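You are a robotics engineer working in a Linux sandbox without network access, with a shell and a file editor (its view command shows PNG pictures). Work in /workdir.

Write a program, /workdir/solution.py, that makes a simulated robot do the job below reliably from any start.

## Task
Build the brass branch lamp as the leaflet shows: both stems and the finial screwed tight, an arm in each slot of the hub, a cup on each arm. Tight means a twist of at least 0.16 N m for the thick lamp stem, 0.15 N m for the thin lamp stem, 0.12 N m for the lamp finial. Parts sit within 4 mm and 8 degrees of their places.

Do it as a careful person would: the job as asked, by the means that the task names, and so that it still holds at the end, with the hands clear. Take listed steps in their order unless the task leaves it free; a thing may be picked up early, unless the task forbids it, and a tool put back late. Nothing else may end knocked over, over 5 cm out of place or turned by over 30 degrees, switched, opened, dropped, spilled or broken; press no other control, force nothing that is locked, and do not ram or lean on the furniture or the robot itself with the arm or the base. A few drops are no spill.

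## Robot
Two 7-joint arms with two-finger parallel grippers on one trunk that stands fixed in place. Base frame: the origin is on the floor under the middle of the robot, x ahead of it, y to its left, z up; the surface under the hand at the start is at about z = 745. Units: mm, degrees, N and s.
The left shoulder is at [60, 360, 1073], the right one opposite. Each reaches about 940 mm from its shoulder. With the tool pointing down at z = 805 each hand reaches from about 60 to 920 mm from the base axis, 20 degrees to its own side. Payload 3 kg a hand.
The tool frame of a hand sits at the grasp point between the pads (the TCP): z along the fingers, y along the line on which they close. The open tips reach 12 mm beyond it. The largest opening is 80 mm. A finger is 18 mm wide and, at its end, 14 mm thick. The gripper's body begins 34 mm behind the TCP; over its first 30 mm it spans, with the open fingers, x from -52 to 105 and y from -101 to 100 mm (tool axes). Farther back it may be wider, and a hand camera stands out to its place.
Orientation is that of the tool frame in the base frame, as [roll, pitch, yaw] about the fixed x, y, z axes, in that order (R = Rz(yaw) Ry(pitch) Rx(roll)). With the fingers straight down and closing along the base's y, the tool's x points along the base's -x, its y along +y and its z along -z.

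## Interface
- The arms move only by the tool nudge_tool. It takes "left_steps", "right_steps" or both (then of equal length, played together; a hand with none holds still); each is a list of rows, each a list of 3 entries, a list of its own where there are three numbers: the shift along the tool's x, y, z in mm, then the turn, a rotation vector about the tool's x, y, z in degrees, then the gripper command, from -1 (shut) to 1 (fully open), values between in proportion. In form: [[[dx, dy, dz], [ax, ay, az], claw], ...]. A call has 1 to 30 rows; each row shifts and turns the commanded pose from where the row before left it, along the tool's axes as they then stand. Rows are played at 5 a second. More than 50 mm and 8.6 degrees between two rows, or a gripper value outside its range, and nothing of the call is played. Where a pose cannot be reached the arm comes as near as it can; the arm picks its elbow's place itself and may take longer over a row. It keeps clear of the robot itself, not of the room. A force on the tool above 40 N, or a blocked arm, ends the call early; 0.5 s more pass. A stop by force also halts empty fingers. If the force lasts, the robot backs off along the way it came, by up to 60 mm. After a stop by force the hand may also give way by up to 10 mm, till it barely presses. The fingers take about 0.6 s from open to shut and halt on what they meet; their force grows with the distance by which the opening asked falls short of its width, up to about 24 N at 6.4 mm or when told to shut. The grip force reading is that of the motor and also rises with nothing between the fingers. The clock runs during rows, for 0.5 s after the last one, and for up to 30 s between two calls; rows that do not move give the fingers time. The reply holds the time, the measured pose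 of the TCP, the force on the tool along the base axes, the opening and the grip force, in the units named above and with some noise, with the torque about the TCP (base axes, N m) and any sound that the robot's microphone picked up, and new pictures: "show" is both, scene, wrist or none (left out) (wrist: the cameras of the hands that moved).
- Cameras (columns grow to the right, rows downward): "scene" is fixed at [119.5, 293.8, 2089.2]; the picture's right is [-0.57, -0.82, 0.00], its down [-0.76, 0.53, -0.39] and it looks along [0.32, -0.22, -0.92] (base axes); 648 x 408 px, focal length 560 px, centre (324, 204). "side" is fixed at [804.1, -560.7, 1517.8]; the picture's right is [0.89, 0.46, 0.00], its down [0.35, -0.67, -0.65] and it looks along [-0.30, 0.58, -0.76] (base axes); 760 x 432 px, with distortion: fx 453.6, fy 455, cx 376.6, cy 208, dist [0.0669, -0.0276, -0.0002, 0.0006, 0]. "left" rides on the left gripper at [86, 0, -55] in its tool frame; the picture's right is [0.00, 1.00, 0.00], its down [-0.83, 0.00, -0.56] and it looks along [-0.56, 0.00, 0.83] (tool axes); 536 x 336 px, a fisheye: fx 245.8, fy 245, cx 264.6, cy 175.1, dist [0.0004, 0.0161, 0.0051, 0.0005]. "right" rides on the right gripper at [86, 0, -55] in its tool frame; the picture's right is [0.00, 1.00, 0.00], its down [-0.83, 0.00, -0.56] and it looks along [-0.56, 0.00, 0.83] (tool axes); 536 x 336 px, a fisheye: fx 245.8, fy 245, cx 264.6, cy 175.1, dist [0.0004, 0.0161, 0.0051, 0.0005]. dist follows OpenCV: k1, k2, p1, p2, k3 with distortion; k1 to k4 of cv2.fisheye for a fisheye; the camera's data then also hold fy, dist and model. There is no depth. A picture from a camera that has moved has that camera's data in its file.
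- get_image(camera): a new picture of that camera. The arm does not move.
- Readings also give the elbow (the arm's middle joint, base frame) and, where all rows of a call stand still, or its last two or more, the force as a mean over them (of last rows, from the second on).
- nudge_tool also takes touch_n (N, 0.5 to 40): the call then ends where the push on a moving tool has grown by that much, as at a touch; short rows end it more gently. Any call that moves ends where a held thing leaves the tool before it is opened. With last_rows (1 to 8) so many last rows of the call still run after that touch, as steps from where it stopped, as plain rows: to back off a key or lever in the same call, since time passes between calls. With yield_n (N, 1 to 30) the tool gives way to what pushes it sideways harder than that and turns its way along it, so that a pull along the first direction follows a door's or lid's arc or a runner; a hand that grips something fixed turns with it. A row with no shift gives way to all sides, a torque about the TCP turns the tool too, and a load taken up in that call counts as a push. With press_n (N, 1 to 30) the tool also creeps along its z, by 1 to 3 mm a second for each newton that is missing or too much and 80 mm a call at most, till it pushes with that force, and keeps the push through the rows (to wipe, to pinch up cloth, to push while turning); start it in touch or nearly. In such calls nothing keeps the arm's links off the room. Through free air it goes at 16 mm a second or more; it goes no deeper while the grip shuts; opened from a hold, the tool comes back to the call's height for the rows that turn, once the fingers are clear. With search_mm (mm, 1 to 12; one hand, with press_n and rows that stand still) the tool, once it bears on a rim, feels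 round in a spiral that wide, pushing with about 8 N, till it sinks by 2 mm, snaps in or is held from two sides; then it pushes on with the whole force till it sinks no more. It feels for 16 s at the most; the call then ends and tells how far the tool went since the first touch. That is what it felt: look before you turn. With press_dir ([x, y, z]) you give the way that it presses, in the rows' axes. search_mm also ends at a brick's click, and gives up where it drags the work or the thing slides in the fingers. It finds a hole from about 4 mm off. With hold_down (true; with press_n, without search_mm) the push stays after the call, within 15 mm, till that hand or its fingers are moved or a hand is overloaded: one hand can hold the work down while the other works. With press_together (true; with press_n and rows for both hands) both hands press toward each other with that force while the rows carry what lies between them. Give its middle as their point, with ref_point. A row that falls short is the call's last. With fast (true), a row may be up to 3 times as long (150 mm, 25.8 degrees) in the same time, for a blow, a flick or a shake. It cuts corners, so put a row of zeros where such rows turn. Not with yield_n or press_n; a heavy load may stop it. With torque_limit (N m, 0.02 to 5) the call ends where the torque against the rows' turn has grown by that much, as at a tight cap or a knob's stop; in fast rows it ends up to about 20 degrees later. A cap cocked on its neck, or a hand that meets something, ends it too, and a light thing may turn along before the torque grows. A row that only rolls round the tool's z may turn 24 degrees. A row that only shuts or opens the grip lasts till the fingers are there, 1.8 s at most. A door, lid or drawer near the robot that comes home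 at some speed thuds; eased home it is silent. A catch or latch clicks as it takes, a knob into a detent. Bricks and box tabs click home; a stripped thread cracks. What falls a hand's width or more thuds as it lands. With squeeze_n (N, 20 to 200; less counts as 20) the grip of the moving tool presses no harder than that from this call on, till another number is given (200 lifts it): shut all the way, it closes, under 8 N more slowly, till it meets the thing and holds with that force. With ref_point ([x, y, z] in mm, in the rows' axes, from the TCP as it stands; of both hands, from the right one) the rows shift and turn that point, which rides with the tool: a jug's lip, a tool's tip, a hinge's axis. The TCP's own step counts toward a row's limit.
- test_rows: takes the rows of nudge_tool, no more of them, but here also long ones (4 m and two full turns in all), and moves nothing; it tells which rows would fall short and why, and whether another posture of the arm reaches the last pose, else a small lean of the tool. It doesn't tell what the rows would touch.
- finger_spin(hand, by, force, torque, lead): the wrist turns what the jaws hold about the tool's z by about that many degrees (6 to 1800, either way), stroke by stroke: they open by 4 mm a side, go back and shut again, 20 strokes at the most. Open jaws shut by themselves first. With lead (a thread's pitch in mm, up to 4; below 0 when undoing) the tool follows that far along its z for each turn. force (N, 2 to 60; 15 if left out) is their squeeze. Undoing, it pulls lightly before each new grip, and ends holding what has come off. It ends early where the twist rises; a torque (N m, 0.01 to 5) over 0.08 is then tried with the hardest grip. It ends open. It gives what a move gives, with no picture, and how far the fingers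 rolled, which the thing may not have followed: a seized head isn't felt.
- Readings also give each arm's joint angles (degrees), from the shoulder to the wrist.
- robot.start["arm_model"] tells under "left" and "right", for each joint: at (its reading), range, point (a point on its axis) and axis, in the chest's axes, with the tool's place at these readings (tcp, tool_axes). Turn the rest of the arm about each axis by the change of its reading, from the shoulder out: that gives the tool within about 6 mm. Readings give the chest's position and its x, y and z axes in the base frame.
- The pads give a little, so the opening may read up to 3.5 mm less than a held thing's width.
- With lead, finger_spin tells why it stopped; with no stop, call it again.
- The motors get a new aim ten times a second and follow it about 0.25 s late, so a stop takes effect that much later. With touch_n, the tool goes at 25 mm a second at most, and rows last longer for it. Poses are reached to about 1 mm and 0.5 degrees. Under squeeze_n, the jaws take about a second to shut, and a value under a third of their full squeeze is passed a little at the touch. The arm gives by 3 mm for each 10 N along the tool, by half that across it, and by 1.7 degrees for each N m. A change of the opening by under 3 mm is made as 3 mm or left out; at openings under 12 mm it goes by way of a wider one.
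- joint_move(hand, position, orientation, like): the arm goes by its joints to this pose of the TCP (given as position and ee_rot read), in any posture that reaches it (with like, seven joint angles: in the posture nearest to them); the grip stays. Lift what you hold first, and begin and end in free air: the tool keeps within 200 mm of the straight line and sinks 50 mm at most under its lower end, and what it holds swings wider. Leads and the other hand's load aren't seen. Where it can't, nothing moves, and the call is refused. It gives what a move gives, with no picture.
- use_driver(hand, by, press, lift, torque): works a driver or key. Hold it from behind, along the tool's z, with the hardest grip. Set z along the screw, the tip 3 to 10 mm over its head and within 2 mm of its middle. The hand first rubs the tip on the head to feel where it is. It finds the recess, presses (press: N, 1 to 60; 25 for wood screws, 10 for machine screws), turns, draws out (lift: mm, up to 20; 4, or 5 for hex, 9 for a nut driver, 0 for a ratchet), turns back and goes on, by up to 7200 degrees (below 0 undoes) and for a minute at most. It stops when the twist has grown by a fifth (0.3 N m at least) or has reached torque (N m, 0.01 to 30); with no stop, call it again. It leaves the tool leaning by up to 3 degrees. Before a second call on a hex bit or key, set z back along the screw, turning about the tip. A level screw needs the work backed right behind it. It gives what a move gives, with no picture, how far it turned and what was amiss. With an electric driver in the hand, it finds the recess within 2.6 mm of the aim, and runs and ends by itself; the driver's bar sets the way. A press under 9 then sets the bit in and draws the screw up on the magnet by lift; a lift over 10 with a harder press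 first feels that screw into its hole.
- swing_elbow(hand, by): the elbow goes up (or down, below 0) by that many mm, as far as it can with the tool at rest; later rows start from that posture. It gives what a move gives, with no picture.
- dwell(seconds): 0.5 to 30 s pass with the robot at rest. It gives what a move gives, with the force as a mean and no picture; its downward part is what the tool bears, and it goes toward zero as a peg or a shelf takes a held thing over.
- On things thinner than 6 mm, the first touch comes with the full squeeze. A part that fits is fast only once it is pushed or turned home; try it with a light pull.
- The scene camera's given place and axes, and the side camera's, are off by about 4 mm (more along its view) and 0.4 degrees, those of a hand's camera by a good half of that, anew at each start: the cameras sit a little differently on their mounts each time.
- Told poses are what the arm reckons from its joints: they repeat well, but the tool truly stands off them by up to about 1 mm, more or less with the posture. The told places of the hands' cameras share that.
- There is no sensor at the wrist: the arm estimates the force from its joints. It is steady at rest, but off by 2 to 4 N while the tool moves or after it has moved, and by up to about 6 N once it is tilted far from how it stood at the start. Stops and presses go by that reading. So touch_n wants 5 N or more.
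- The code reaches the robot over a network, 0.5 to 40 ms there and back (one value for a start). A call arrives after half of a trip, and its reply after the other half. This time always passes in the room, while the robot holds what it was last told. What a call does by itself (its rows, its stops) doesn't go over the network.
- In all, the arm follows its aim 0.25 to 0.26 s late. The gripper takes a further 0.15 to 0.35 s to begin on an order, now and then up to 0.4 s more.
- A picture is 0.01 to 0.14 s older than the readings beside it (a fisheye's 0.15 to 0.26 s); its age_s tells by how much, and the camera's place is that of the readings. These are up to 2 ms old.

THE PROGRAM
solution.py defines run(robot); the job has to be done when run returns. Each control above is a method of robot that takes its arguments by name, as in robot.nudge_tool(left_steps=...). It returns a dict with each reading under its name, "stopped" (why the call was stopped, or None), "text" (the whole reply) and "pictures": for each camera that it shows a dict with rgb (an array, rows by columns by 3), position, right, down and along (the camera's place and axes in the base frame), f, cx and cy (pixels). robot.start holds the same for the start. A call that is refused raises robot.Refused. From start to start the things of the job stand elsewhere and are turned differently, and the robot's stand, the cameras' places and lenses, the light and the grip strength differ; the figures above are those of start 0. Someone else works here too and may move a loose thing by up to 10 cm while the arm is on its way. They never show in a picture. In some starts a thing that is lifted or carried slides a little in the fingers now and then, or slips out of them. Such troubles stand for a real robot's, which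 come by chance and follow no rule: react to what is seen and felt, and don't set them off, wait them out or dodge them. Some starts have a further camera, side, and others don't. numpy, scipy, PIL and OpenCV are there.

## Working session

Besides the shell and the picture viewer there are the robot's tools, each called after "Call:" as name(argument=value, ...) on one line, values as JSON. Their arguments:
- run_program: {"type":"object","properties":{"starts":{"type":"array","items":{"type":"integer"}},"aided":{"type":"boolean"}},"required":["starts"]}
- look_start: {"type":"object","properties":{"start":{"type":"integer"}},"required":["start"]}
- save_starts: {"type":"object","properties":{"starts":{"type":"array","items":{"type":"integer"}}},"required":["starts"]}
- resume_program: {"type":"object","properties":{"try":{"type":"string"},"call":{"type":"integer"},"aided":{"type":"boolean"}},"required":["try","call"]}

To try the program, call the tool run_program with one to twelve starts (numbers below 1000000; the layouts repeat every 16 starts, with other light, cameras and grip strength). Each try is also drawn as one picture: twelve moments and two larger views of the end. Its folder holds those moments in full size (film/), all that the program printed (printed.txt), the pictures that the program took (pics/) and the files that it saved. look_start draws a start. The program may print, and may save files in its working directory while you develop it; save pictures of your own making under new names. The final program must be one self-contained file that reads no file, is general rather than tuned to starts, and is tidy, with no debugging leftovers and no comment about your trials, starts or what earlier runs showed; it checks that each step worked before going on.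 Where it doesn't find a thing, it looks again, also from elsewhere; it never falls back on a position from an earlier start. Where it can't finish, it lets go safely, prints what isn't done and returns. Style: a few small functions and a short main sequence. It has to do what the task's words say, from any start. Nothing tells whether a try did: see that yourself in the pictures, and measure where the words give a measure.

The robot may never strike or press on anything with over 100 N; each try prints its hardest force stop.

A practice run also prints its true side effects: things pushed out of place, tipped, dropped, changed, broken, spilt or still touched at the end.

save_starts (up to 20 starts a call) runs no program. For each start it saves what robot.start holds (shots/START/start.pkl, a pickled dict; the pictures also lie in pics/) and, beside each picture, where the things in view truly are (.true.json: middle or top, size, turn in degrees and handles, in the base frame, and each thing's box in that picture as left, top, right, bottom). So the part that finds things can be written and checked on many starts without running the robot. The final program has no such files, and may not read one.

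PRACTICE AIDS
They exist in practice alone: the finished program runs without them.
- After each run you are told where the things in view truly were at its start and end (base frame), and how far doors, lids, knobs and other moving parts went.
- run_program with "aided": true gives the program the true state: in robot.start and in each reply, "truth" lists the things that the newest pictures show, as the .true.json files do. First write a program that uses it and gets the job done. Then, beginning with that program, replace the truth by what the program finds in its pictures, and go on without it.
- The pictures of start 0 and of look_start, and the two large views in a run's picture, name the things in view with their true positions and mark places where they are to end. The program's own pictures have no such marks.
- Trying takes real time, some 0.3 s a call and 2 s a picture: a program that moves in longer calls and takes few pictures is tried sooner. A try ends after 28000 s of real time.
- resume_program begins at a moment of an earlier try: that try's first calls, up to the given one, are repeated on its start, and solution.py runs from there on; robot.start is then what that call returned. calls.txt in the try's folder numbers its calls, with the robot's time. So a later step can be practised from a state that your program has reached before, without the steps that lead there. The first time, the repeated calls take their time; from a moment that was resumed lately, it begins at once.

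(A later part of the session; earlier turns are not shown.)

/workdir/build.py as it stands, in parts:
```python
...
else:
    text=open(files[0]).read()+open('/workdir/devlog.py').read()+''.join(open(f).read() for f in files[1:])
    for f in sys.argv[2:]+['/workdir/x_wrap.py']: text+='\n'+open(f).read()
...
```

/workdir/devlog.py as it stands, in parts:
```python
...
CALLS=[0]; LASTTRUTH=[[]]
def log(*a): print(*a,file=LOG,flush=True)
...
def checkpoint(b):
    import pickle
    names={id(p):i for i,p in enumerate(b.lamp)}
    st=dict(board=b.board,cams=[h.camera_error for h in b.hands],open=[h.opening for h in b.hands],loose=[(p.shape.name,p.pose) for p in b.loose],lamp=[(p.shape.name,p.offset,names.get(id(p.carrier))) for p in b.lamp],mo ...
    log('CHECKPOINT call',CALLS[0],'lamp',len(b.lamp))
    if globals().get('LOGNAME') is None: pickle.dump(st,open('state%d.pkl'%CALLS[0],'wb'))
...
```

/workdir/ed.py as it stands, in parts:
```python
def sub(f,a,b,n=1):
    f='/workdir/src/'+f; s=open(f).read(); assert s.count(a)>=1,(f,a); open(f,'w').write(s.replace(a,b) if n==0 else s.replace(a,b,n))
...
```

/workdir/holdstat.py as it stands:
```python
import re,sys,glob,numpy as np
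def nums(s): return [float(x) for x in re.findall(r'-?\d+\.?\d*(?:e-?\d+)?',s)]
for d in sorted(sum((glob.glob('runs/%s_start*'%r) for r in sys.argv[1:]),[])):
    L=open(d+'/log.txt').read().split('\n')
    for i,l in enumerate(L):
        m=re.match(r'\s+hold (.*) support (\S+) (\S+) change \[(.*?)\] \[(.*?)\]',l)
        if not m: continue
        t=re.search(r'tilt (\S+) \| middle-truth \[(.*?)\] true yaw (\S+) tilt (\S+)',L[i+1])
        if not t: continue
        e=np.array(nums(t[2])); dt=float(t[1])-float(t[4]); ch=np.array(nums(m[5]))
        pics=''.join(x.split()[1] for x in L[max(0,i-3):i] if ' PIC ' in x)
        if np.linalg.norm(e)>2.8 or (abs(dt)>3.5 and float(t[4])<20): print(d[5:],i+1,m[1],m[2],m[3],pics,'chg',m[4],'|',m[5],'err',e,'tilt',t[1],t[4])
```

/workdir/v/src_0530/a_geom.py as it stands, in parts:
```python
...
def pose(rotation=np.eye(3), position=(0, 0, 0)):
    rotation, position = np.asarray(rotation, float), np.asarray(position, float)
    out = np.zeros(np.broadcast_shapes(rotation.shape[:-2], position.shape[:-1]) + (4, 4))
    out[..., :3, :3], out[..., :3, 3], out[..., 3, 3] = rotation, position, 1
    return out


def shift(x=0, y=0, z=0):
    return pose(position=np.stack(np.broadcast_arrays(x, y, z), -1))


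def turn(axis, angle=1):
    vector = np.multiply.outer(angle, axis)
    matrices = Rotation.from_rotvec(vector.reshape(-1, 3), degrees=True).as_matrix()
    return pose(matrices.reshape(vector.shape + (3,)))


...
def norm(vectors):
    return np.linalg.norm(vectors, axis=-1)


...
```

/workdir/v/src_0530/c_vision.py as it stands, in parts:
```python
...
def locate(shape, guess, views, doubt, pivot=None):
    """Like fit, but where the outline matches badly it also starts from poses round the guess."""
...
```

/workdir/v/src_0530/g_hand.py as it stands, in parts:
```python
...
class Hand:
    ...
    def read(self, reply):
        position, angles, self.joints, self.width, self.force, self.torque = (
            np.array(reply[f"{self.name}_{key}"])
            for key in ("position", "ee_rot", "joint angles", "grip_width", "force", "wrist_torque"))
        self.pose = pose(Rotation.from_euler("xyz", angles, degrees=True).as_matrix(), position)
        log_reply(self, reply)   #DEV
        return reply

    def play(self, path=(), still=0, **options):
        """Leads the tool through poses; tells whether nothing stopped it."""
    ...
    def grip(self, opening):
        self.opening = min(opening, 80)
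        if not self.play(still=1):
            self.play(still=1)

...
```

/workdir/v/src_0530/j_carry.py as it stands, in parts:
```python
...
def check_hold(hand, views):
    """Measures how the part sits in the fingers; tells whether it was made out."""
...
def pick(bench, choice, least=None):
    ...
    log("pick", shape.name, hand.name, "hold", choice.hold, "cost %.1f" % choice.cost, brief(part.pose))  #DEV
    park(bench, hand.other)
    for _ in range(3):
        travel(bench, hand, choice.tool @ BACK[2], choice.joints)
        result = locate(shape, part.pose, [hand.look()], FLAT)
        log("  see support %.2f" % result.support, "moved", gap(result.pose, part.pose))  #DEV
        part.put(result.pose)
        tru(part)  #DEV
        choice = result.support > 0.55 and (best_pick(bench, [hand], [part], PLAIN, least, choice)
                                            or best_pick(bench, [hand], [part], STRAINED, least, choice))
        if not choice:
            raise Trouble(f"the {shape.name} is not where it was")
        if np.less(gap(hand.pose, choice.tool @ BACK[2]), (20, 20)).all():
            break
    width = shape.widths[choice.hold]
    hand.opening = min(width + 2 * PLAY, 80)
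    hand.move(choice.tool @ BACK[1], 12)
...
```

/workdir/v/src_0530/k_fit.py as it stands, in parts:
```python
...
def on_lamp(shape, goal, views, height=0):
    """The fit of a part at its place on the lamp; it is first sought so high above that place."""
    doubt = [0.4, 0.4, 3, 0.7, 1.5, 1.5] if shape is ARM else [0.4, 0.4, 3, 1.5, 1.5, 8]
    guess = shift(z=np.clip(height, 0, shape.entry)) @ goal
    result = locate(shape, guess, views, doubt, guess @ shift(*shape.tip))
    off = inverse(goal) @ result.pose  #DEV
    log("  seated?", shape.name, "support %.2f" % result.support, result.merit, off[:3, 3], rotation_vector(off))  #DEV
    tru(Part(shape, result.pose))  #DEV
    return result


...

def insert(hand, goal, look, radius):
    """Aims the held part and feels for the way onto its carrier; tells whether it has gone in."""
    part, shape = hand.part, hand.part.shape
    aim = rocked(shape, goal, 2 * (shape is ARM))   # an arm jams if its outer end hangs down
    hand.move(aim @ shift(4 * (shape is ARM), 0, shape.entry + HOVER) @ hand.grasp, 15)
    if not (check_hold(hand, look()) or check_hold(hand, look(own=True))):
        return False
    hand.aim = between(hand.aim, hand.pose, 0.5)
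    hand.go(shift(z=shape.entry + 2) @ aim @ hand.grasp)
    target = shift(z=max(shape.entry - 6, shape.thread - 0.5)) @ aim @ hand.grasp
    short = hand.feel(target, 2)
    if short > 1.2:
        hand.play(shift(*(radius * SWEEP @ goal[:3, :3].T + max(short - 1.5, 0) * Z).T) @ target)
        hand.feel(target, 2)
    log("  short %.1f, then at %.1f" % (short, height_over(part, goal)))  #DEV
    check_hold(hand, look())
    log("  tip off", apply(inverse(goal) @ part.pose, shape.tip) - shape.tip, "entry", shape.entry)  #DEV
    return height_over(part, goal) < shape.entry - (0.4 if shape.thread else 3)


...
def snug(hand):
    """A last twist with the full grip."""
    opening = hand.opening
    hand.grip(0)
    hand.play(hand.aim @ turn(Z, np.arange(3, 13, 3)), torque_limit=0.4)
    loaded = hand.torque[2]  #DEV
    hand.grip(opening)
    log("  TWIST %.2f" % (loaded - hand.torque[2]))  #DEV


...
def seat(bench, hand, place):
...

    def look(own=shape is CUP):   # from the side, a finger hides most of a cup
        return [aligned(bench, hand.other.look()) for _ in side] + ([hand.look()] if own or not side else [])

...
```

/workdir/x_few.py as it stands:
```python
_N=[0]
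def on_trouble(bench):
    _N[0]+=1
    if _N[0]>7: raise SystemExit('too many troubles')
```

```bash
cd /workdir && python3 - <<'E'
from ed import *
sub('src/k_fit.py','''def insert(hand, goal, look, radius):''','''def check_aim(hand, look):
    """Measures the hold from the side; a clear tilt counts only if the hand's own camera agrees."""
    before = hand.part.offset
    if check_hold(hand, look()) and gap(before, hand.part.offset)[1] < 2.5:
        return True
    hand.part.offset = before
    return check_hold(hand, look(own=True))


def insert(hand, goal, look, radius):''')
sub('src/k_fit.py','''    if not (check_hold(hand, look()) or check_hold(hand, look(own=True))):
''','''    if not check_aim(hand, look):
''')
sub('src/k_fit.py','''    check_hold(hand, look())
    log("  tip off"''','''    check_aim(hand, look)
    log("  tip off"''')
sub('src/k_fit.py','''    def look(own=shape is CUP):   # from the side, a finger hides most of a cup''','''    def look(own=shape in (CUP, HUB)):   # from the side, a finger hides most of a cup, and the hub's top mirrors the room''')
sub('src/k_fit.py','''    """The fit of a part at its place on the lamp; it is first sought so high above that place."""
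    doubt = [0.4, 0.4, 3, 0.7, 1.5, 1.5] if shape is ARM else [0.4, 0.4, 3, 1.5, 1.5, 8]
    guess = shift(z=np.clip(height, 0, shape.entry)) @ goal
    result = locate(shape, guess, views, doubt, guess @ shift(*shape.tip))
''','''    """The fit of a part at its place on the lamp, or so high above that place."""
    doubt = [0.4, 0.4, 3, 0.7, 1.5, 1.5] if shape is ARM else [0.4, 0.4, 3, 1.5, 1.5, 8]
    guesses = shift(z=np.unique([0, np.clip(round(height), 0, shape.entry)])) @ goal
    result = max((locate(shape, guess, views, doubt, guess @ shift(*shape.tip)) for guess in guesses), key=lambda one: one.merit)
''')
sub('src/k_fit.py','''    """A last twist with the full grip."""''','''    """A last twist with the full grip, till the fingers slip; it also draws up the threads below."""''')
sub('src/k_fit.py','''    hand.play(hand.aim @ turn(Z, np.arange(3, 13, 3)), torque_limit=0.4)
    loaded = hand.torque[2]  #DEV
''','''    hand.play(hand.aim @ turn(Z, np.arange(2, 15, 2)), still=2, torque_limit=0.6)
    loaded = hand.torque[2]  #DEV
''')
sub('src/j_carry.py','choice = result.support > 0.55 and','choice = result.support > 0.35 and')
sub('devlog.py',"    log('CHECKPOINT call',CALLS[0],'lamp',len(b.lamp))","    log('CHECKPOINT call',CALLS[0],'lamp',len(b.lamp),'YAWS',[t['yaw'] for k in ('foot','thick','hub','thin','finial') for t in LASTTRUTH[0] if k in t['name'] and norm(np.array(t['centre'][:2])-b.lamp[0].pose[:2,3])<8])")
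E
python3 build.py dev x_few.py; cat alldiag.sh; (bash alldiag.sh > /tmp/alldiag.txt 2>&1 &)
```

```text
1745 lines
export OMP_NUM_THREADS=1 OPENBLAS_NUM_THREADS=1
(MLOG=v/m1.log python3 diag.py ${1:-0 1 2 3 4 5 6 7} > v/o1.txt 2>&1 &  MLOG=v/m2.log python3 diag.py ${2:-8 9 10 11 12 13 14 15} > v/o2.txt 2>&1; wait); cat v/o1.txt v/o2.txt | sed 's/  */ /g' | cut -c1-200Traceback (most recent call last):
  File "<stdin>", line 2, in <module>
  File "/workdir/ed.py", line 2, in sub
    f='/workdir/src/'+f; s=open(f).read(); assert s.count(a)>=1,(f,a); open(f,'w').write(s.replace(a,b) if n==0 else s.replace(a,b,n))
                           ~~~~^^^
FileNotFoundError: [Errno 2] No such file or directory: '/workdir/src/src/k_fit.py'
```

Call:
run_program(starts=[38,40,41,42], aided=true)

```text
start 38: the program ran to its end; ended at 1224 s after 584 calls; force stops 0; side effects: none; picture: runs/033_start38/film.png
truly, at the start (base frame, mm): slotted lamp hub middle [651.0, -122.0, 764.0], turned 92.0 degrees; lamp arm middle [458.0, 125.0, 754.0], turned -1.0 degrees; lamp arm middle [695.0, 320.0, 758.0], turned -4.0 degrees; lamp arm middle [474.0, 53.0, 758.0], turned -85.0 degrees; lamp arm middle [666.0, 227.0, 776.0], turned -90.0 degrees; lamp arm middle [721.0, 227.0, 776.0], turned -90.0 degrees; wick cup middle [462.0, -206.0, 766.0], turned 14.0 degrees; wick cup middle [591.0, -241.0, 766.0], turned -90.0 degrees; wick cup middle [703.0, -220.0, 766.0], turned 149.0 degrees; wick cup middle [472.0, -297.0, 766.0], turned -138.0 degrees; wick cup middle [631.0, -321.0, 766.0], turned -90.0 degrees; top dish middle [510.0, 380.0, 765.0], turned -16.0 degrees; thick lamp stem middle [555.0, -292.0, 770.0], turned 100.0 degrees; thin lamp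 stem middle [676.0, -336.0, 765.0], turned 110.0 degrees; lamp finial middle [525.0, -177.0, 765.0], turned 56.0 degrees; lamp leaflet middle [898.0, 93.0, 878.0], turned -89.0 degrees
truly, at the end (base frame, mm): slotted lamp hub middle [641.0, 29.0, 856.0], turned 126.0 degrees; lamp arm middle [624.0, -25.0, 870.0], turned -107.0 degrees; lamp arm middle [687.0, -4.0, 870.0], turned -36.0 degrees; lamp arm middle [623.0, 83.0, 870.0], turned 108.0 degrees; lamp arm middle [686.0, 63.0, 870.0], turned 36.0 degrees; lamp arm middle [584.0, 29.0, 870.0], turned -180.0 degrees; wick cup middle [612.0, 115.0, 895.0], turned 11.0 degrees; wick cup middle [614.0, -58.0, 895.0], turned -90.0 degrees; wick cup middle [550.0, 29.0, 895.0], turned 122.0 degrees; wick cup middle [713.0, 83.0, 895.0], turned -163.0 degrees; wick cup middle [715.0, -24.0, 895.0], turned -53.0 degrees; top dish middle [640.0, 29.0, 941.0], turned 53.0 degrees; thick lamp stem middle [641.0, 29.0, 830.0], turned -95.0 degrees; thin lamp stem middle [641.0, 29.0, 914.0], turned -75.0 degrees; lamp finial middle [641.0, 29.0, 977.0], turned 44.0 degrees; teacloth middle [645.0, 533.0, 768.0], its own corners [[612.0, 518.0, 745.0], [681.0, 462.0, 746.0], [725.0, 602.0, 746.0], [555.0, 585.0, 746.0]], 29% lying open
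The lamp is built.

start 40: the program ran to its end; ended at 1276 s after 585 calls; force stops 0; side effects: none; picture: runs/033_start40/film.png
truly, at the start (base frame, mm): slotted lamp hub middle [705.0, -218.0, 764.0], turned -171.0 degrees; lamp arm middle [465.0, 149.0, 756.0], turned 46.0 degrees; lamp arm middle [739.0, 365.0, 758.0], turned -91.0 degrees; lamp arm middle [517.0, 7.0, 758.0], turned 171.0 degrees; lamp arm middle [487.0, 117.0, 757.0], turned 44.0 degrees; lamp arm middle [721.0, 227.0, 776.0], turned -90.0 degrees; wick cup middle [554.0, -148.0, 766.0], turned -20.0 degrees; wick cup middle [504.0, -332.0, 766.0], turned 49.0 degrees; wick cup middle [462.0, -162.0, 766.0], turned -106.0 degrees; wick cup middle [471.0, -231.0, 766.0], turned -87.0 degrees; wick cup middle [631.0, -321.0, 766.0], turned -90.0 degrees; top dish middle [539.0, 379.0, 765.0], turned -36.0 degrees; thick lamp stem middle [521.0, -101.0, 798.0], turned -90.0 degrees; thin lamp stem middle [673.0, -346.0, 765.0], turned 0.0 degrees; lamp finial middle [580.0, -225.0, 765.0], turned 82.0 degrees; lamp foot middle [641.0, 29.0, 773.0], turned -90.0 degrees
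truly, at the end (base frame, mm): slotted lamp hub middle [641.0, 29.0, 856.0], turned -18.0 degrees; lamp arm middle [624.0, 83.0, 870.0], turned 108.0 degrees; lamp arm middle [687.0, -4.0, 870.0], turned -36.0 degrees; lamp arm middle [687.0, 62.0, 870.0], turned 36.0 degrees; lamp arm middle [624.0, -25.0, 870.0], turned -107.0 degrees; lamp arm middle [584.0, 29.0, 870.0], turned 180.0 degrees; wick cup middle [613.0, 115.0, 895.0], turned -126.0 degrees; wick cup middle [714.0, -24.0, 895.0], turned 90.0 degrees; wick cup middle [714.0, 82.0, 895.0], turned -163.0 degrees; wick cup middle [613.0, -58.0, 895.0], turned -51.0 degrees; wick cup middle [550.0, 29.0, 895.0], turned 91.0 degrees; top dish middle [641.0, 29.0, 941.0], turned -127.0 degrees; thick lamp stem middle [640.0, 29.0, 830.0], turned -53.0 degrees; thin lamp stem middle [640.0, 29.0, 914.0], turned -91.0 degrees; lamp finial middle [640.0, 29.0, 977.0], turned 43.0 degrees; teacloth middle [645.0, 533.0, 768.0], its own corners [[612.0, 518.0, 745.0], [681.0, 462.0, 746.0], [725.0, 602.0, 746.0], [555.0, 585.0, 746.0]], 29% lying open
The lamp is built.

start 41: the program ran to its end; ended at 1346 s after 638 calls; force stops 0; side effects: none; picture: runs/033_start41/film.png
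truly, at the start (base frame, mm): slotted lamp hub middle [741.0, -142.0, 764.0], turned -31.0 degrees; lamp arm middle [532.0, 168.0, 758.0], turned 127.0 degrees; lamp arm middle [606.0, 177.0, 776.0], turned -90.0 degrees; lamp arm middle [661.0, 177.0, 776.0], turned -90.0 degrees; lamp arm middle [716.0, 177.0, 776.0], turned -90.0 degrees; lamp arm middle [771.0, 177.0, 776.0], turned -90.0 degrees; wick cup middle [549.0, -309.0, 766.0], turned 79.0 degrees; wick cup middle [762.0, -351.0, 766.0], turned -88.0 degrees; wick cup middle [721.0, -291.0, 766.0], turned -90.0 degrees; wick cup middle [622.0, -287.0, 766.0], turned -107.0 degrees; wick cup middle [618.0, -142.0, 766.0], turned 170.0 degrees; top dish middle [627.0, 337.0, 765.0], turned -179.0 degrees; thick lamp stem middle [571.0, -151.0, 798.0], turned -90.0 degrees; thin lamp stem middle [603.0, -391.0, 765.0], turned 171.0 degrees; lamp finial middle [757.0, -300.0, 765.0], turned -148.0 degrees; green parts board middle [671.0, -21.0, 759.0], turned -90.0 degrees
truly, at the end (base frame, mm): slotted lamp hub middle [647.0, -22.0, 856.0], turned -164.0 degrees; lamp arm middle [694.0, 9.0, 870.0], turned 34.0 degrees; lamp arm middle [692.0, -57.0, 870.0], turned -38.0 degrees; lamp arm middle [632.0, 32.0, 870.0], turned 106.0 degrees; lamp arm middle [590.0, -20.0, 870.0], turned 178.0 degrees; lamp arm middle [628.0, -76.0, 870.0], turned -110.0 degrees; wick cup middle [719.0, -78.0, 895.0], turned 161.0 degrees; wick cup middle [723.0, 28.0, 895.0], turned 109.0 degrees; wick cup middle [623.0, 65.0, 895.0], turned 52.0 degrees; wick cup middle [556.0, -19.0, 895.0], turned -129.0 degrees; wick cup middle [616.0, -108.0, 895.0], turned -166.0 degrees; top dish middle [647.0, -23.0,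 941.0], turned 80.0 degrees; thick lamp stem middle [647.0, -22.0, 830.0], turned -116.0 degrees; thin lamp stem middle [647.0, -22.0, 914.0], turned -101.0 degrees; lamp finial middle [647.0, -22.0, 977.0], turned -123.0 degrees; teacloth middle [695.0, 483.0, 768.0], its own corners [[662.0, 468.0, 745.0], [731.0, 412.0, 746.0], [775.0, 552.0, 746.0], [605.0, 534.0, 746.0]], 29% lying open
The lamp is built.

start 42: the program ran to its end; ended at 1254 s after 596 calls; force stops 0; side effects: none; picture: runs/033_start42/film.png
truly, at the start (base frame, mm): slotted lamp hub middle [603.0, -135.0, 764.0], turned -81.0 degrees; lamp arm middle [451.0, 227.0, 776.0], turned -90.0 degrees; lamp arm middle [524.0, 290.0, 758.0], turned -46.0 degrees; lamp arm middle [460.0, 110.0, 758.0], turned 170.0 degrees; lamp arm middle [616.0, 227.0, 776.0], turned -90.0 degrees; lamp arm middle [702.0, 301.0, 758.0], turned -96.0 degrees; wick cup middle [415.0, -299.0, 766.0], turned 100.0 degrees; wick cup middle [541.0, -241.0, 766.0], turned -90.0 degrees; wick cup middle [670.0, -284.0, 766.0], turned -155.0 degrees; wick cup middle [501.0, -321.0, 766.0], turned -90.0 degrees; wick cup middle [518.0, -99.0, 766.0], turned 179.0 degrees; top dish middle [506.0, 379.0, 765.0], turned 86.0 degrees; thick lamp stem middle [453.0, -202.0, 770.0], turned -70.0 degrees; thin lamp stem middle [605.0, -274.0, 765.0], turned 6.0 degrees; lamp finial middle [638.0, -222.0, 765.0], turned 176.0 degrees; lamp foot middle [591.0, 29.0, 773.0], turned -90.0 degrees
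truly, at the end (base frame, mm): slotted lamp hub middle [591.0, 31.0, 856.0], turned 130.0 degrees; lamp arm middle [639.0, 2.0, 870.0], turned -32.0 degrees; lamp arm middle [578.0, -24.0, 870.0], turned -104.0 degrees; lamp arm middle [634.0, 68.0, 870.0], turned 40.0 degrees; lamp arm middle [569.0, 84.0, 870.0], turned 112.0 degrees; lamp arm middle [534.0, 27.0, 870.0], turned -176.0 degrees; wick cup middle [570.0, -57.0, 895.0], turned -157.0 degrees; wick cup middle [660.0, 90.0, 895.0], turned -122.0 degrees; wick cup middle [501.0, 24.0, 895.0], turned -157.0 degrees; wick cup middle [668.0, -16.0, 895.0], turned -122.0 degrees; wick cup middle [556.0, 115.0, 895.0], turned 59.0 degrees; top dish middle [591.0, 31.0, 941.0], turned 157.0 degrees; thick lamp stem middle [591.0, 31.0, 830.0], turned -92.0 degrees; thin lamp stem middle [591.0, 31.0, 914.0], turned -82.0 degrees; lamp finial middle [591.0, 31.0, 977.0], turned -123.0 degrees; teacloth middle [595.0, 533.0, 768.0], its own corners [[562.0, 518.0, 745.0], [631.0, 462.0, 746.0], [675.0, 602.0, 746.0], [505.0, 584.0, 746.0]], 28% lying open
Setback: the hub does not sit right
The lamp is built.
```

```bash
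cd /workdir && diff -rq src v/src_0530; cat /tmp/alldiag.txt | cut -c1-150; python3 - <<'E'
from ed import *
sub('k_fit.py','''def insert(hand, goal, look, radius):''','''def check_aim(hand, look):
    """Measures the hold from the side; a clear tilt counts only if the hand's own camera agrees."""
    before = hand.part.offset
    if check_hold(hand, look()) and gap(before, hand.part.offset)[1] < 2.5:
        return True
    hand.part.offset = before
    return check_hold(hand, look(own=True))


def insert(hand, goal, look, radius):''')
sub('k_fit.py','''    if not (check_hold(hand, look()) or check_hold(hand, look(own=True))):
''','''    if not check_aim(hand, look):
''')
sub('k_fit.py','''    check_hold(hand, look())
    log("  tip off"''','''    check_aim(hand, look)
    log("  tip off"''')
sub('k_fit.py','''    def look(own=shape is CUP):   # from the side, a finger hides most of a cup''','''    def look(own=shape in (CUP, HUB)):   # from the side, a finger hides most of a cup, and the hub's top mirrors the room''')
sub('k_fit.py','''    """The fit of a part at its place on the lamp; it is first sought so high above that place."""
    doubt = [0.4, 0.4, 3, 0.7, 1.5, 1.5] if shape is ARM else [0.4, 0.4, 3, 1.5, 1.5, 8]
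    guess = shift(z=np.clip(height, 0, shape.entry)) @ goal
    result = locate(shape, guess, views, doubt, guess @ shift(*shape.tip))
''','''    """The fit of a part at its place on the lamp, or so high above that place."""
    doubt = [0.4, 0.4, 3, 0.7, 1.5, 1.5] if shape is ARM else [0.4, 0.4, 3, 1.5, 1.5, 8]
    guesses = shift(z=np.unique([0, np.clip(round(height), 0, shape.entry)])) @ goal
    result = max((locate(shape, guess, views, doubt, guess @ shift(*shape.tip)) for guess in guesses), key=lambda one: one.merit)
''')
sub('k_fit.py','''    """A last twist with the full grip."""''','''    """A last twist with the full grip, till the fingers slip; it also draws up the threads below."""''')
sub('k_fit.py','''    hand.play(hand.aim @ turn(Z, np.arange(3, 13, 3)), torque_limit=0.4)
''','''    hand.play(hand.aim @ turn(Z, np.arange(2, 15, 2)), still=2, torque_limit=0.6)
''')
sub('j_carry.py','choice = result.support > 0.55 and','choice = result.support > 0.35 and')
s=open('devlog.py').read()
a="    log('CHECKPOINT call',CALLS[0],'lamp',len(b.lamp))"
assert a in s
open('devlog.py','w').write(s.replace(a,"    log('CHECKPOINT call',CALLS[0],'lamp',len(b.lamp),'YAWS',[t['yaw'] for k in ('foot','thick','hub','thin','finial') for t in LASTTRUTH[0] if k in t['name'] and norm(np.array(t['centre'][:2])-b.lamp[0].pose[:2,3])<8])"))
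E
diff -rq src v/src_0530; python3 build.py dev x_few.py; python3 holdstat.py 033 | sed 's/  */ /g'; for s in 38 40 41 42; do grep -n "TROUBLE\|UNEXPECTED\|TWIST\|REFUSED" runs/033_start$s/log.txt | tr '\n' ' '; echo; done
```

```text
--- start 0 [671. 79.]
The lamp is built.
 sim 1101 cpu 39 {}
--- start 1 [671. 79.]
The lamp is built.
 sim 1119 cpu 55 {}
--- start 2 [671. 129.]
The lamp is built.
 sim 1144 cpu 68 {}
--- start 3 [571. 79.]
The lamp is built.
 sim 1129 cpu 51 {}
--- start 4 [571. 79.]
The lamp is built.
 sim 1150 cpu 44 {}
--- start 5 [571. 79.]
The lamp is built.
 sim 1080 cpu 45 {}
--- start 6 [621. 29.]
The lamp is built.
 sim 1059 cpu 42 {}
--- start 7 [671. 79.]
The lamp is built.
 sim 1161 cpu 49 {(419, 'l', 'arm'): -1.4, (409, 'r', 'dish'): -1.7}
--- start 8 [621. 29.]
The lamp is built.
 sim 1035 cpu 42 {}
--- start 9 [671. -21.]
The lamp is built.
 sim 1118 cpu 60 {}
--- start 10 [571. 29.]
The lamp is built.
 sim 1046 cpu 64 {}
--- start 11 [671. 29.]
The lamp is built.
 sim 1074 cpu 48 {}
--- start 12 [571. 129.]
The lamp is built.
 sim 1084 cpu 42 {}
--- start 13 [621. 129.]
The lamp is built.
 sim 1079 cpu 44 {}
--- start 14 [571. 79.]
The lamp is built.
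 sim 1108 cpu 44 {}
--- start 15 [621. 29.]
The lamp is built.
 sim 1078 cpu 48 {}
Files src/j_carry.py and v/src_0530/j_carry.py differ
Files src/k_fit.py and v/src_0530/k_fit.py differ
1754 lines
033_start38 188 hub 0.70 39 l chg 1.3 -0. 1.4 | 3.1 -4.5 0.1 err [-2.2 0.2 -1.6] tilt 5.6 1
033_start38 198 hub 0.49 11 l chg 0.4 -0. 3.4 | 3.4 -7.3 0.3 err [-2. 0. -5.1] tilt 8.2 6
033_start38 956 cup 0.76 77 r chg -0.2 -0.8 -1.6 | -1.4 5.5 -0.3 err [ 0.4 -0.2 1.5] tilt 5.4 1
033_start38 964 cup 0.74 89 rl chg 0.4 -0.6 -0.1 | 0.4 -2.1 -0.3 err [-0.7 0.7 1.1] tilt 3.6 8
033_start40 168 hub 0.68 35 l chg 1.9 -0.1 1.3 | 3.2 -4.5 0.1 err [ 0.2 0.3 -2.3] tilt 5.5 1
033_start40 175 hub 0.47 8 l chg 0.1 -0. 3.8 | 2.9 -8.7 0.3 err [-0.4 0.1 -6.1] tilt 9.3 6
033_start40 526 arm 0.95 239 l chg -0.5 0.8 -0.1 | 4.7 0.6 0.5 err [-0.1 0.7 -3.2] tilt 89.9 90
033_start40 615 arm 0.94 242 r chg 0.7 0.9 -0.1 | 4.8 0.9 0.1 err [ 0.2 -1.1 -4. ] tilt 83.9 83
033_start40 977 cup 0.74 58 rl chg -1. 1. -1.3 | 2.3 -3.6 -1. err [ 1.3 -2.8 1.9] tilt 5.8 6
033_start41 171 hub 0.75 42 l chg 1.4 -0.1 1.1 | -3.3 4. 0.1 err [ 0.4 0.3 -1.3] tilt 5.5 0
033_start41 179 hub 0.62 28 l chg 0.6 -0. 4. | -3.2 8.1 0.2 err [-1.2 0. -5.7] tilt 8.8 5
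033_start41 364 finial 0.67 55 rl chg 3.1 0.9 2. | -0.1 1.2 -1.6 err [-1.8 0.5 -3.5] tilt 2.0 1
033_start41 1011 cup 0.80 92 r chg 0.3 -0.9 -1.4 | -1.9 5.4 -0.3 err [0. 0.5 1.4] tilt 5.8 0
033_start41 1276 cup 0.81 87 r chg 1.1 0.6 -1.7 | 9.2 1.5 -2.5 err [-0.7 2.3 0.6] tilt 10.4 0
033_start41 1284 cup 0.73 77 r chg 1.2 0.7 -1. | 9.7 -0.1 -1.7 err [-1.9 1.1 -0.3] tilt 0.2 10
033_start42 196 hub 0.66 32 r chg -0.2 -0. 1.4 | -2.2 5.5 0.1 err [-0.5 -0.8 -1.5] tilt 6.2 0
033_start42 203 hub 0.58 21 r chg -0. 0. 3.5 | -3.4 7.6 0.4 err [-1.1 -1.7 -4.7] tilt 8.4 6
033_start42 636 arm 0.67 98 rl chg -3.7 -0.5 3.5 | 0.1 1.9 -0.4 err [-0.6 1. 4.1] tilt 2.1 1
033_start42 860 arm 0.71 46 r chg 0.3 0. -0.2 | -0.8 0.4 -0.3 err [ 1.1 -2.8 0.4] tilt 2.7 2
033_start42 901 arm 0.79 73 l chg 0. -0.1 -0.1 | 4.2 -0.9 -0.4 err [ 1.4 -0. -2.8] tilt 90.2 90
146:  TWIST -0.09 296:  TWIST 0.28 436:  TWIST 0.30 
127:  TWIST -0.21 271:  TWIST 0.16 408:  TWIST 0.20 
126:  TWIST -0.14 276:  TWIST 0.14 416:  TWIST 0.21 
154:  TWIST -0.21 221:TROUBLE the hub does not sit right 369:  TWIST -0.21 509:  TWIST -0.17 
```

View /workdir/runs/033_start41/film.png

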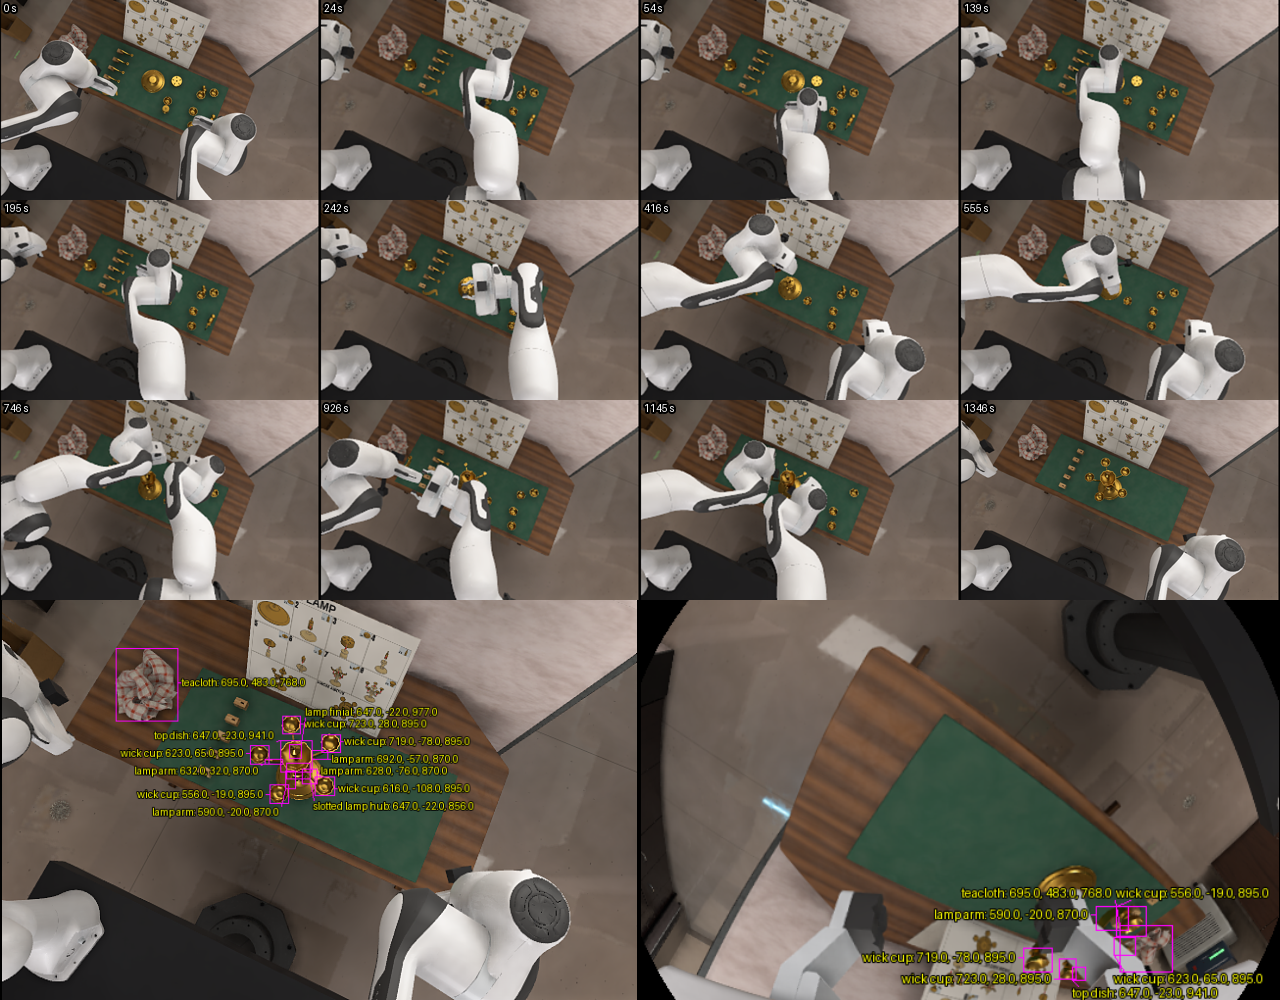

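```bash
cd /workdir && sed -n 1258,1296p runs/033_start41/log.txt | sed -e 's/  */ /g' -e 's/ M \[[^]]*\]//' | cut -c1-170; grep -c "tip off" runs/033*/log.txt runs/029*/log.txt
```

```text
 strained 26
pick cup right hold 0 cost 17.2 [ 617.7 -141.5 752.9] yaw 42.5 tilt 0.1
 travel vias 0 of 32 checked 1 cost 119
 #603 l t1297.4 [ 487.2 420.1 1070.7] [179.8, 0.2, 92.7] F [ 0.5 -1. 0.8] w 80.1 0.0 q [ -7 -20 -1 140 0 60 -95] 
 travel vias 1 of 35 checked 37 cost 185
 #604 r t1299.8 [ 610.6 -163.7 944.8] [168.9, 20.1, -137.8] F [-1.4 2.6 1.7] w 56.7 0.0 q [ 18 12 -1 127 36 33 -56] 
 #605 r t1300.9 [ 610.7 -163.2 834.2] [169.1, 20.5, -137.5] F [-2.5 1.4 4.4] w 56.7 0.1 q [ 20 26 0 124 52 23 -72] 
 #606 r PIC 177 [ 1.4 -0.1 0.3] [1. 1. 2.]
 see support 0.81 moved (np.float64(0.23682380221379382), np.float64(1.4507908067358137))
 cup [ 617.9 -141.3 752.9] yaw 43.9 tilt 0.2 | middle-truth [-0.1 0.7 0.2] true yaw 170.0 tilt 0
 strained 16
 #607 r t1303.3 [ 614.5 -151. 802.7] [168.9, 20.0, -136.3] F [-2.4 1.7 2.9] w 56.7 0.1 q [ 20 31 1 121 53 22 -74] 
 #608 r t1305.6 [ 617.5 -142. 779.2] [168.9, 20.0, -136.3] F [-1.6 2.2 1.6] w 56.7 0.0 q [ 19 35 3 119 54 20 -75] 
 short 0.8 low False
 #609 r t1307.2 [ 617.5 -142. 779. ] [168.9, 20.0, -136.3] F [-1.4 1.9 1.7] w 42.0 23.6 q [ 19 35 3 119 54 20 -75] 
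 width 42.0 nominal 42
 #610 r t1308.4 [ 617.5 -141.8 814.1] [168.9, 19.9, -136.3] F [-0.4 1.5 0.7] w 42.0 24.1 q [ 21 30 1 121 51 23 -71] 
 #611 r PIC 178 [ 1.3 -0.3 1.3] [-4. 1. -1.]
 hold cup support 0.81 87 change [ 1.1 0.6 -1.7] [ 9.2 1.5 -2.5]
 cup [ 614.6 -137.9 788.5] yaw 47.4 tilt 10.4 | middle-truth [-0.7 2.3 0.6] true yaw 170.0 tilt 0
seat cup right [ 616.1 -106.3 882.2] yaw 69.6 tilt 0.0
 travel vias 1 of 33 checked 15 cost 128
 #612 r t1310.5 [ 547.6 -271.5 814. ] [168.9, 20.0, -136.3] F [-2.1 3.2 2.2] w 42.0 24.2 q [ 8 20 2 138 59 23 -91] 
 #613 r t1312.1 [554.9 -99.5 966.5] [179.8, 19.6, -110.5] F [-0.7 1.9 1. ] w 42.0 23.7 q [ 23 5 4 133 27 30 -65] 
 #614 r PIC 179 [ 1.4 -0.7 1. ] [-3. -1. -1.]
 lamp right support 0.79 141 moved [-0.3 -0.7 0. ] to [647.2 -22.6]
 hold cup support 0.73 77 change [ 1.2 0.7 -1. ] [ 9.7 -0.1 -1.7]
 cup [555. -98.9 940.4] yaw 69.6 tilt 0.2 | middle-truth [-1.9 1.1 -0.3] true yaw -168.0 tilt 10
 peek left rating 0.5 cost 8.3 eye [549.8 141.1 942.8] tilt 36
 travel vias 0 of 32 checked 1 cost 103
 #615 l t1317.0 [576.4 42.7 948.9] [179.9, 35.9, 104.9] F [ 1.8 -0.9 1.6] w 80.1 0.0 q [ 28 13 2 126 62 27 -99] 
 #616 l PIC 180 [-0.3 0.4 0.4] [-3. 1. 1.]
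 lamp left support 0.74 141 moved [1.7 0.1 0.9] to [649. -22.5]
 hold cup support 0.70 91 change [-0.4 0.5 0.1] [ 9.1 -0.1 -1.5]
 cup [558.5 -99.8 940.8] yaw 67.9 tilt 8.9 | middle-truth [-0.4 2. -0.1] true yaw -168.0 tilt 10
 seated? arm support 0.66 49 [0.3 0.1 0.1] [0.3 0.5 0.3]
 arm [627. -77.3 870.3] yaw -110.1 tilt 0.6 | middle-truth [0.5 0.3 0.3] true yaw -110.0 tilt 1
 #617 r t1319.6 [ 615.3 -109.2 923.7] [171.0, 20.5, -111.6] F [-1. 1.7 1.4] w 42.0 23.9 q [ 20 19 1 118 33 41 -74] 
 #618 l PIC 181 [-0.3 0.4 0.4] [-3. 0. 1.]
runs/033_start38/log.txt:15
runs/033_start40/log.txt:15
runs/033_start41/log.txt:16
runs/033_start42/log.txt:15
runs/029_start3/log.txt:15
runs/029_start4/log.txt:15
runs/029_start5/log.txt:15
runs/029_start7/log.txt:15
```

Call:
run_program(starts=[44,45,46,47], aided=true)

```text
start 44: the program ran to its end; ended at 1370 s after 648 calls; force stops 0; side effects: none; picture: runs/034_start44/film.png
truly, at the start (base frame, mm): slotted lamp hub middle [592.0, -41.0, 764.0], turned 166.0 degrees; lamp arm middle [459.0, 142.0, 758.0], turned -123.0 degrees; lamp arm middle [424.0, 320.0, 757.0], turned -25.0 degrees; lamp arm middle [561.0, 327.0, 776.0], turned -90.0 degrees; lamp arm middle [616.0, 327.0, 776.0], turned -90.0 degrees; lamp arm middle [690.0, 358.0, 767.0], turned -125.0 degrees; wick cup middle [540.0, -160.0, 766.0], turned 67.0 degrees; wick cup middle [417.0, -212.0, 766.0], turned -157.0 degrees; wick cup middle [667.0, -230.0, 766.0], turned 128.0 degrees; wick cup middle [499.0, -233.0, 766.0], turned 134.0 degrees; wick cup middle [630.0, -153.0, 766.0], turned -54.0 degrees; top dish middle [524.0, 452.0, 765.0], turned -154.0 degrees; thick lamp stem middle [475.0, 0.0, 770.0], turned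 66.0 degrees; thin lamp stem middle [674.0, -64.0, 765.0], turned 12.0 degrees; lamp finial middle [444.0, -73.0, 765.0], turned 37.0 degrees; lamp foot middle [591.0, 129.0, 773.0], turned -90.0 degrees
truly, at the end (base frame, mm): slotted lamp hub middle [591.0, 129.0, 856.0], turned -18.0 degrees; lamp arm middle [637.0, 96.0, 870.0], turned -36.0 degrees; lamp arm middle [574.0, 75.0, 870.0], turned -108.0 degrees; lamp arm middle [573.0, 183.0, 870.0], turned 108.0 degrees; lamp arm middle [636.0, 163.0, 870.0], turned 36.0 degrees; lamp arm middle [534.0, 129.0, 870.0], turned -180.0 degrees; wick cup middle [500.0, 128.0, 895.0], turned 59.0 degrees; wick cup middle [563.0, 215.0, 895.0], turned -16.0 degrees; wick cup middle [563.0, 42.0, 895.0], turned -163.0 degrees; wick cup middle [664.0, 183.0, 895.0], turned 83.0 degrees; wick cup middle [664.0, 76.0, 895.0], turned 122.0 degrees; top dish middle [590.0, 128.0, 941.0], turned -94.0 degrees; thick lamp stem middle [591.0, 129.0, 830.0], turned -98.0 degrees; thin lamp stem middle [591.0, 129.0, 914.0], turned 71.0 degrees; lamp finial middle [591.0, 129.0, 977.0], turned 63.0 degrees; teacloth middle [595.0, 633.0, 768.0], its own corners [[562.0, 618.0, 745.0], [631.0, 562.0, 746.0], [675.0, 702.0, 746.0], [505.0, 685.0, 746.0]], 29% lying open
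Setback: the arm was not gripped
The lamp is built.

start 45: the program ran to its end; ended at 1638 s after 843 calls; force stops 0; side effects: none; picture: runs/034_start45/film.png
truly, at the start (base frame, mm): slotted lamp hub middle [625.0, -1.0, 764.0], turned -25.0 degrees; lamp arm middle [565.0, 324.0, 758.0], turned 67.0 degrees; lamp arm middle [476.0, 140.0, 758.0], turned -51.0 degrees; lamp arm middle [536.0, 207.0, 758.0], turned 162.0 degrees; lamp arm middle [489.0, 466.0, 758.0], turned -56.0 degrees; lamp arm middle [693.0, 386.0, 758.0], turned -65.0 degrees; wick cup middle [465.0, -127.0, 766.0], turned -1.0 degrees; wick cup middle [591.0, -141.0, 766.0], turned -90.0 degrees; wick cup middle [703.0, -96.0, 766.0], turned -131.0 degrees; wick cup middle [546.0, -195.0, 766.0], turned -109.0 degrees; wick cup middle [692.0, -226.0, 766.0], turned -98.0 degrees; top dish middle [557.0, 472.0, 765.0], turned 73.0 degrees; thick lamp stem middle [497.0, 7.0, 770.0], turned 160.0 degrees; thin lamp stem middle [546.0, -56.0, 765.0], turned 61.0 degrees; lamp finial middle [634.0, -213.0, 765.0], turned -167.0 degrees; lamp foot middle [641.0, 129.0, 773.0], turned -90.0 degrees
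truly, at the end (base frame, mm): slotted lamp hub middle [640.0, 129.0, 856.0], turned -108.0 degrees; lamp arm middle [586.0, 147.0, 870.0], turned 162.0 degrees; lamp arm middle [694.0, 146.0, 870.0], turned 18.0 degrees; lamp arm middle [641.0, 186.0, 870.0], turned 90.0 degrees; lamp arm middle [674.0, 83.0, 870.0], turned -54.0 degrees; lamp arm middle [607.0, 83.0, 870.0], turned -126.0 degrees; wick cup middle [641.0, 220.0, 895.0], turned -71.0 degrees; wick cup middle [727.0, 157.0, 895.0], turned 109.0 degrees; wick cup middle [694.0, 56.0, 895.0], turned 36.0 degrees; wick cup middle [554.0, 157.0, 895.0], turned -1.0 degrees; wick cup middle [587.0, 56.0, 895.0], turned -143.0 degrees; top dish middle [641.0, 129.0, 941.0], turned 59.0 degrees; thick lamp stem middle [641.0, 129.0, 830.0], turned -92.0 degrees; thin lamp stem middle [641.0, 129.0, 914.0], turned -50.0 degrees; lamp finial middle [641.0, 129.0, 977.0], turned -127.0 degrees; teacloth middle [645.0, 633.0, 768.0], its own corners [[612.0, 618.0, 745.0], [681.0, 562.0, 746.0], [725.0, 702.0, 746.0], [555.0, 684.0, 746.0]], 29% lying open
Setback: the arm has slipped out
Setback: the arm does not go in
Setback: the cup does not sit right
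The lamp is built.

start 46: the program ran to its end; ended at 1337 s after 605 calls; force stops 0; side effects: none; picture: runs/034_start46/film.png
truly, at the start (base frame, mm): slotted lamp hub middle [663.0, -46.0, 764.0], turned -65.0 degrees; lamp arm middle [420.0, 213.0, 767.0], turned 97.0 degrees; lamp arm middle [417.0, 132.0, 757.0], turned -57.0 degrees; lamp arm middle [518.0, 279.0, 758.0], turned 9.0 degrees; lamp arm middle [616.0, 277.0, 776.0], turned -90.0 degrees; lamp arm middle [671.0, 277.0, 776.0], turned -90.0 degrees; wick cup middle [440.0, -201.0, 766.0], turned -179.0 degrees; wick cup middle [574.0, -178.0, 766.0], turned 53.0 degrees; wick cup middle [659.0, -179.0, 766.0], turned 45.0 degrees; wick cup middle [475.0, -290.0, 766.0], turned 127.0 degrees; wick cup middle [581.0, -271.0, 766.0], turned -90.0 degrees; top dish middle [527.0, 398.0, 765.0], turned -27.0 degrees; thick lamp stem middle [516.0, -38.0, 770.0], turned -121.0 degrees; thin lamp stem middle [593.0, -110.0, 765.0], turned 38.0 degrees; lamp finial middle [664.0, -270.0, 765.0], turned 172.0 degrees; lamp leaflet middle [850.0, 115.0, 878.0], turned -90.0 degrees
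truly, at the end (base frame, mm): slotted lamp hub middle [591.0, 78.0, 856.0], turned -90.0 degrees; lamp arm middle [574.0, 132.0, 870.0], turned 108.0 degrees; lamp arm middle [637.0, 45.0, 870.0], turned -36.0 degrees; lamp arm middle [574.0, 24.0, 870.0], turned -108.0 degrees; lamp arm middle [637.0, 112.0, 870.0], turned 36.0 degrees; lamp arm middle [535.0, 78.0, 870.0], turned 180.0 degrees; wick cup middle [564.0, 164.0, 895.0], turned 161.0 degrees; wick cup middle [665.0, 132.0, 895.0], turned 124.0 degrees; wick cup middle [665.0, 25.0, 895.0], turned -162.0 degrees; wick cup middle [500.0, 78.0, 895.0], turned 128.0 degrees; wick cup middle [564.0, -8.0, 895.0], turned -18.0 degrees; top dish middle [591.0, 78.0, 941.0], turned 59.0 degrees; thick lamp stem middle [591.0, 78.0, 830.0], turned -91.0 degrees; thin lamp stem middle [591.0, 78.0, 914.0], turned -66.0 degrees; lamp finial middle [591.0, 78.0, 977.0], turned -124.0 degrees; teacloth middle [595.0, 583.0, 768.0], its own corners [[562.0, 568.0, 745.0], [631.0, 512.0, 746.0], [675.0, 652.0, 746.0], [505.0, 635.0, 746.0]], 29% lying open
The lamp is built.

start 47: the program ran to its end; ended at 1342 s after 632 calls; force stops 0; side effects: none; picture: runs/034_start47/film.png
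truly, at the start (base frame, mm): slotted lamp hub middle [585.0, -103.0, 764.0], turned 3.0 degrees; lamp arm middle [479.0, 161.0, 758.0], turned 134.0 degrees; lamp arm middle [556.0, 227.0, 776.0], turned -90.0 degrees; lamp arm middle [611.0, 227.0, 776.0], turned -90.0 degrees; lamp arm middle [688.0, 289.0, 758.0], turned 107.0 degrees; lamp arm middle [468.0, 116.0, 756.0], turned -27.0 degrees; wick cup middle [470.0, -339.0, 766.0], turned 165.0 degrees; wick cup middle [696.0, -239.0, 766.0], turned -109.0 degrees; wick cup middle [710.0, -164.0, 766.0], turned -8.0 degrees; wick cup middle [597.0, -183.0, 766.0], turned -97.0 degrees; wick cup middle [687.0, -323.0, 766.0], turned 55.0 degrees; top dish middle [591.0, 359.0, 765.0], turned -90.0 degrees; thick lamp stem middle [518.0, -178.0, 770.0], turned 127.0 degrees; thin lamp stem middle [628.0, -245.0, 765.0], turned 130.0 degrees; lamp finial middle [472.0, -276.0, 765.0], turned 104.0 degrees; lamp foot middle [641.0, 29.0, 773.0], turned -90.0 degrees
truly, at the end (base frame, mm): slotted lamp hub middle [641.0, 28.0, 856.0], turned -92.0 degrees; lamp arm middle [626.0, 83.0, 870.0], turned 106.0 degrees; lamp arm middle [686.0, -7.0, 870.0], turned -38.0 degrees; lamp arm middle [585.0, 31.0, 870.0], turned 178.0 degrees; lamp arm middle [622.0, -25.0, 870.0], turned -110.0 degrees; lamp arm middle [688.0, 60.0, 870.0], turned 34.0 degrees; wick cup middle [611.0, -57.0, 895.0], turned -161.0 degrees; wick cup middle [551.0, 32.0, 895.0], turned -164.0 degrees; wick cup middle [713.0, -28.0, 895.0], turned 105.0 degrees; wick cup middle [617.0, 116.0, 895.0], turned 164.0 degrees; wick cup middle [717.0, 79.0, 895.0], turned -165.0 degrees; top dish middle [641.0, 29.0, 941.0], turned 154.0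 degrees; thick lamp stem middle [641.0, 29.0, 830.0], turned 39.0 degrees; thin lamp stem middle [641.0, 29.0, 914.0], turned 118.0 degrees; lamp finial middle [641.0, 29.0, 977.0], turned 61.0 degrees; teacloth middle [645.0, 533.0, 768.0], its own corners [[612.0, 518.0, 745.0], [681.0, 462.0, 746.0], [725.0, 602.0, 746.0], [555.0, 585.0, 746.0]], 29% lying open
The lamp is built.
```

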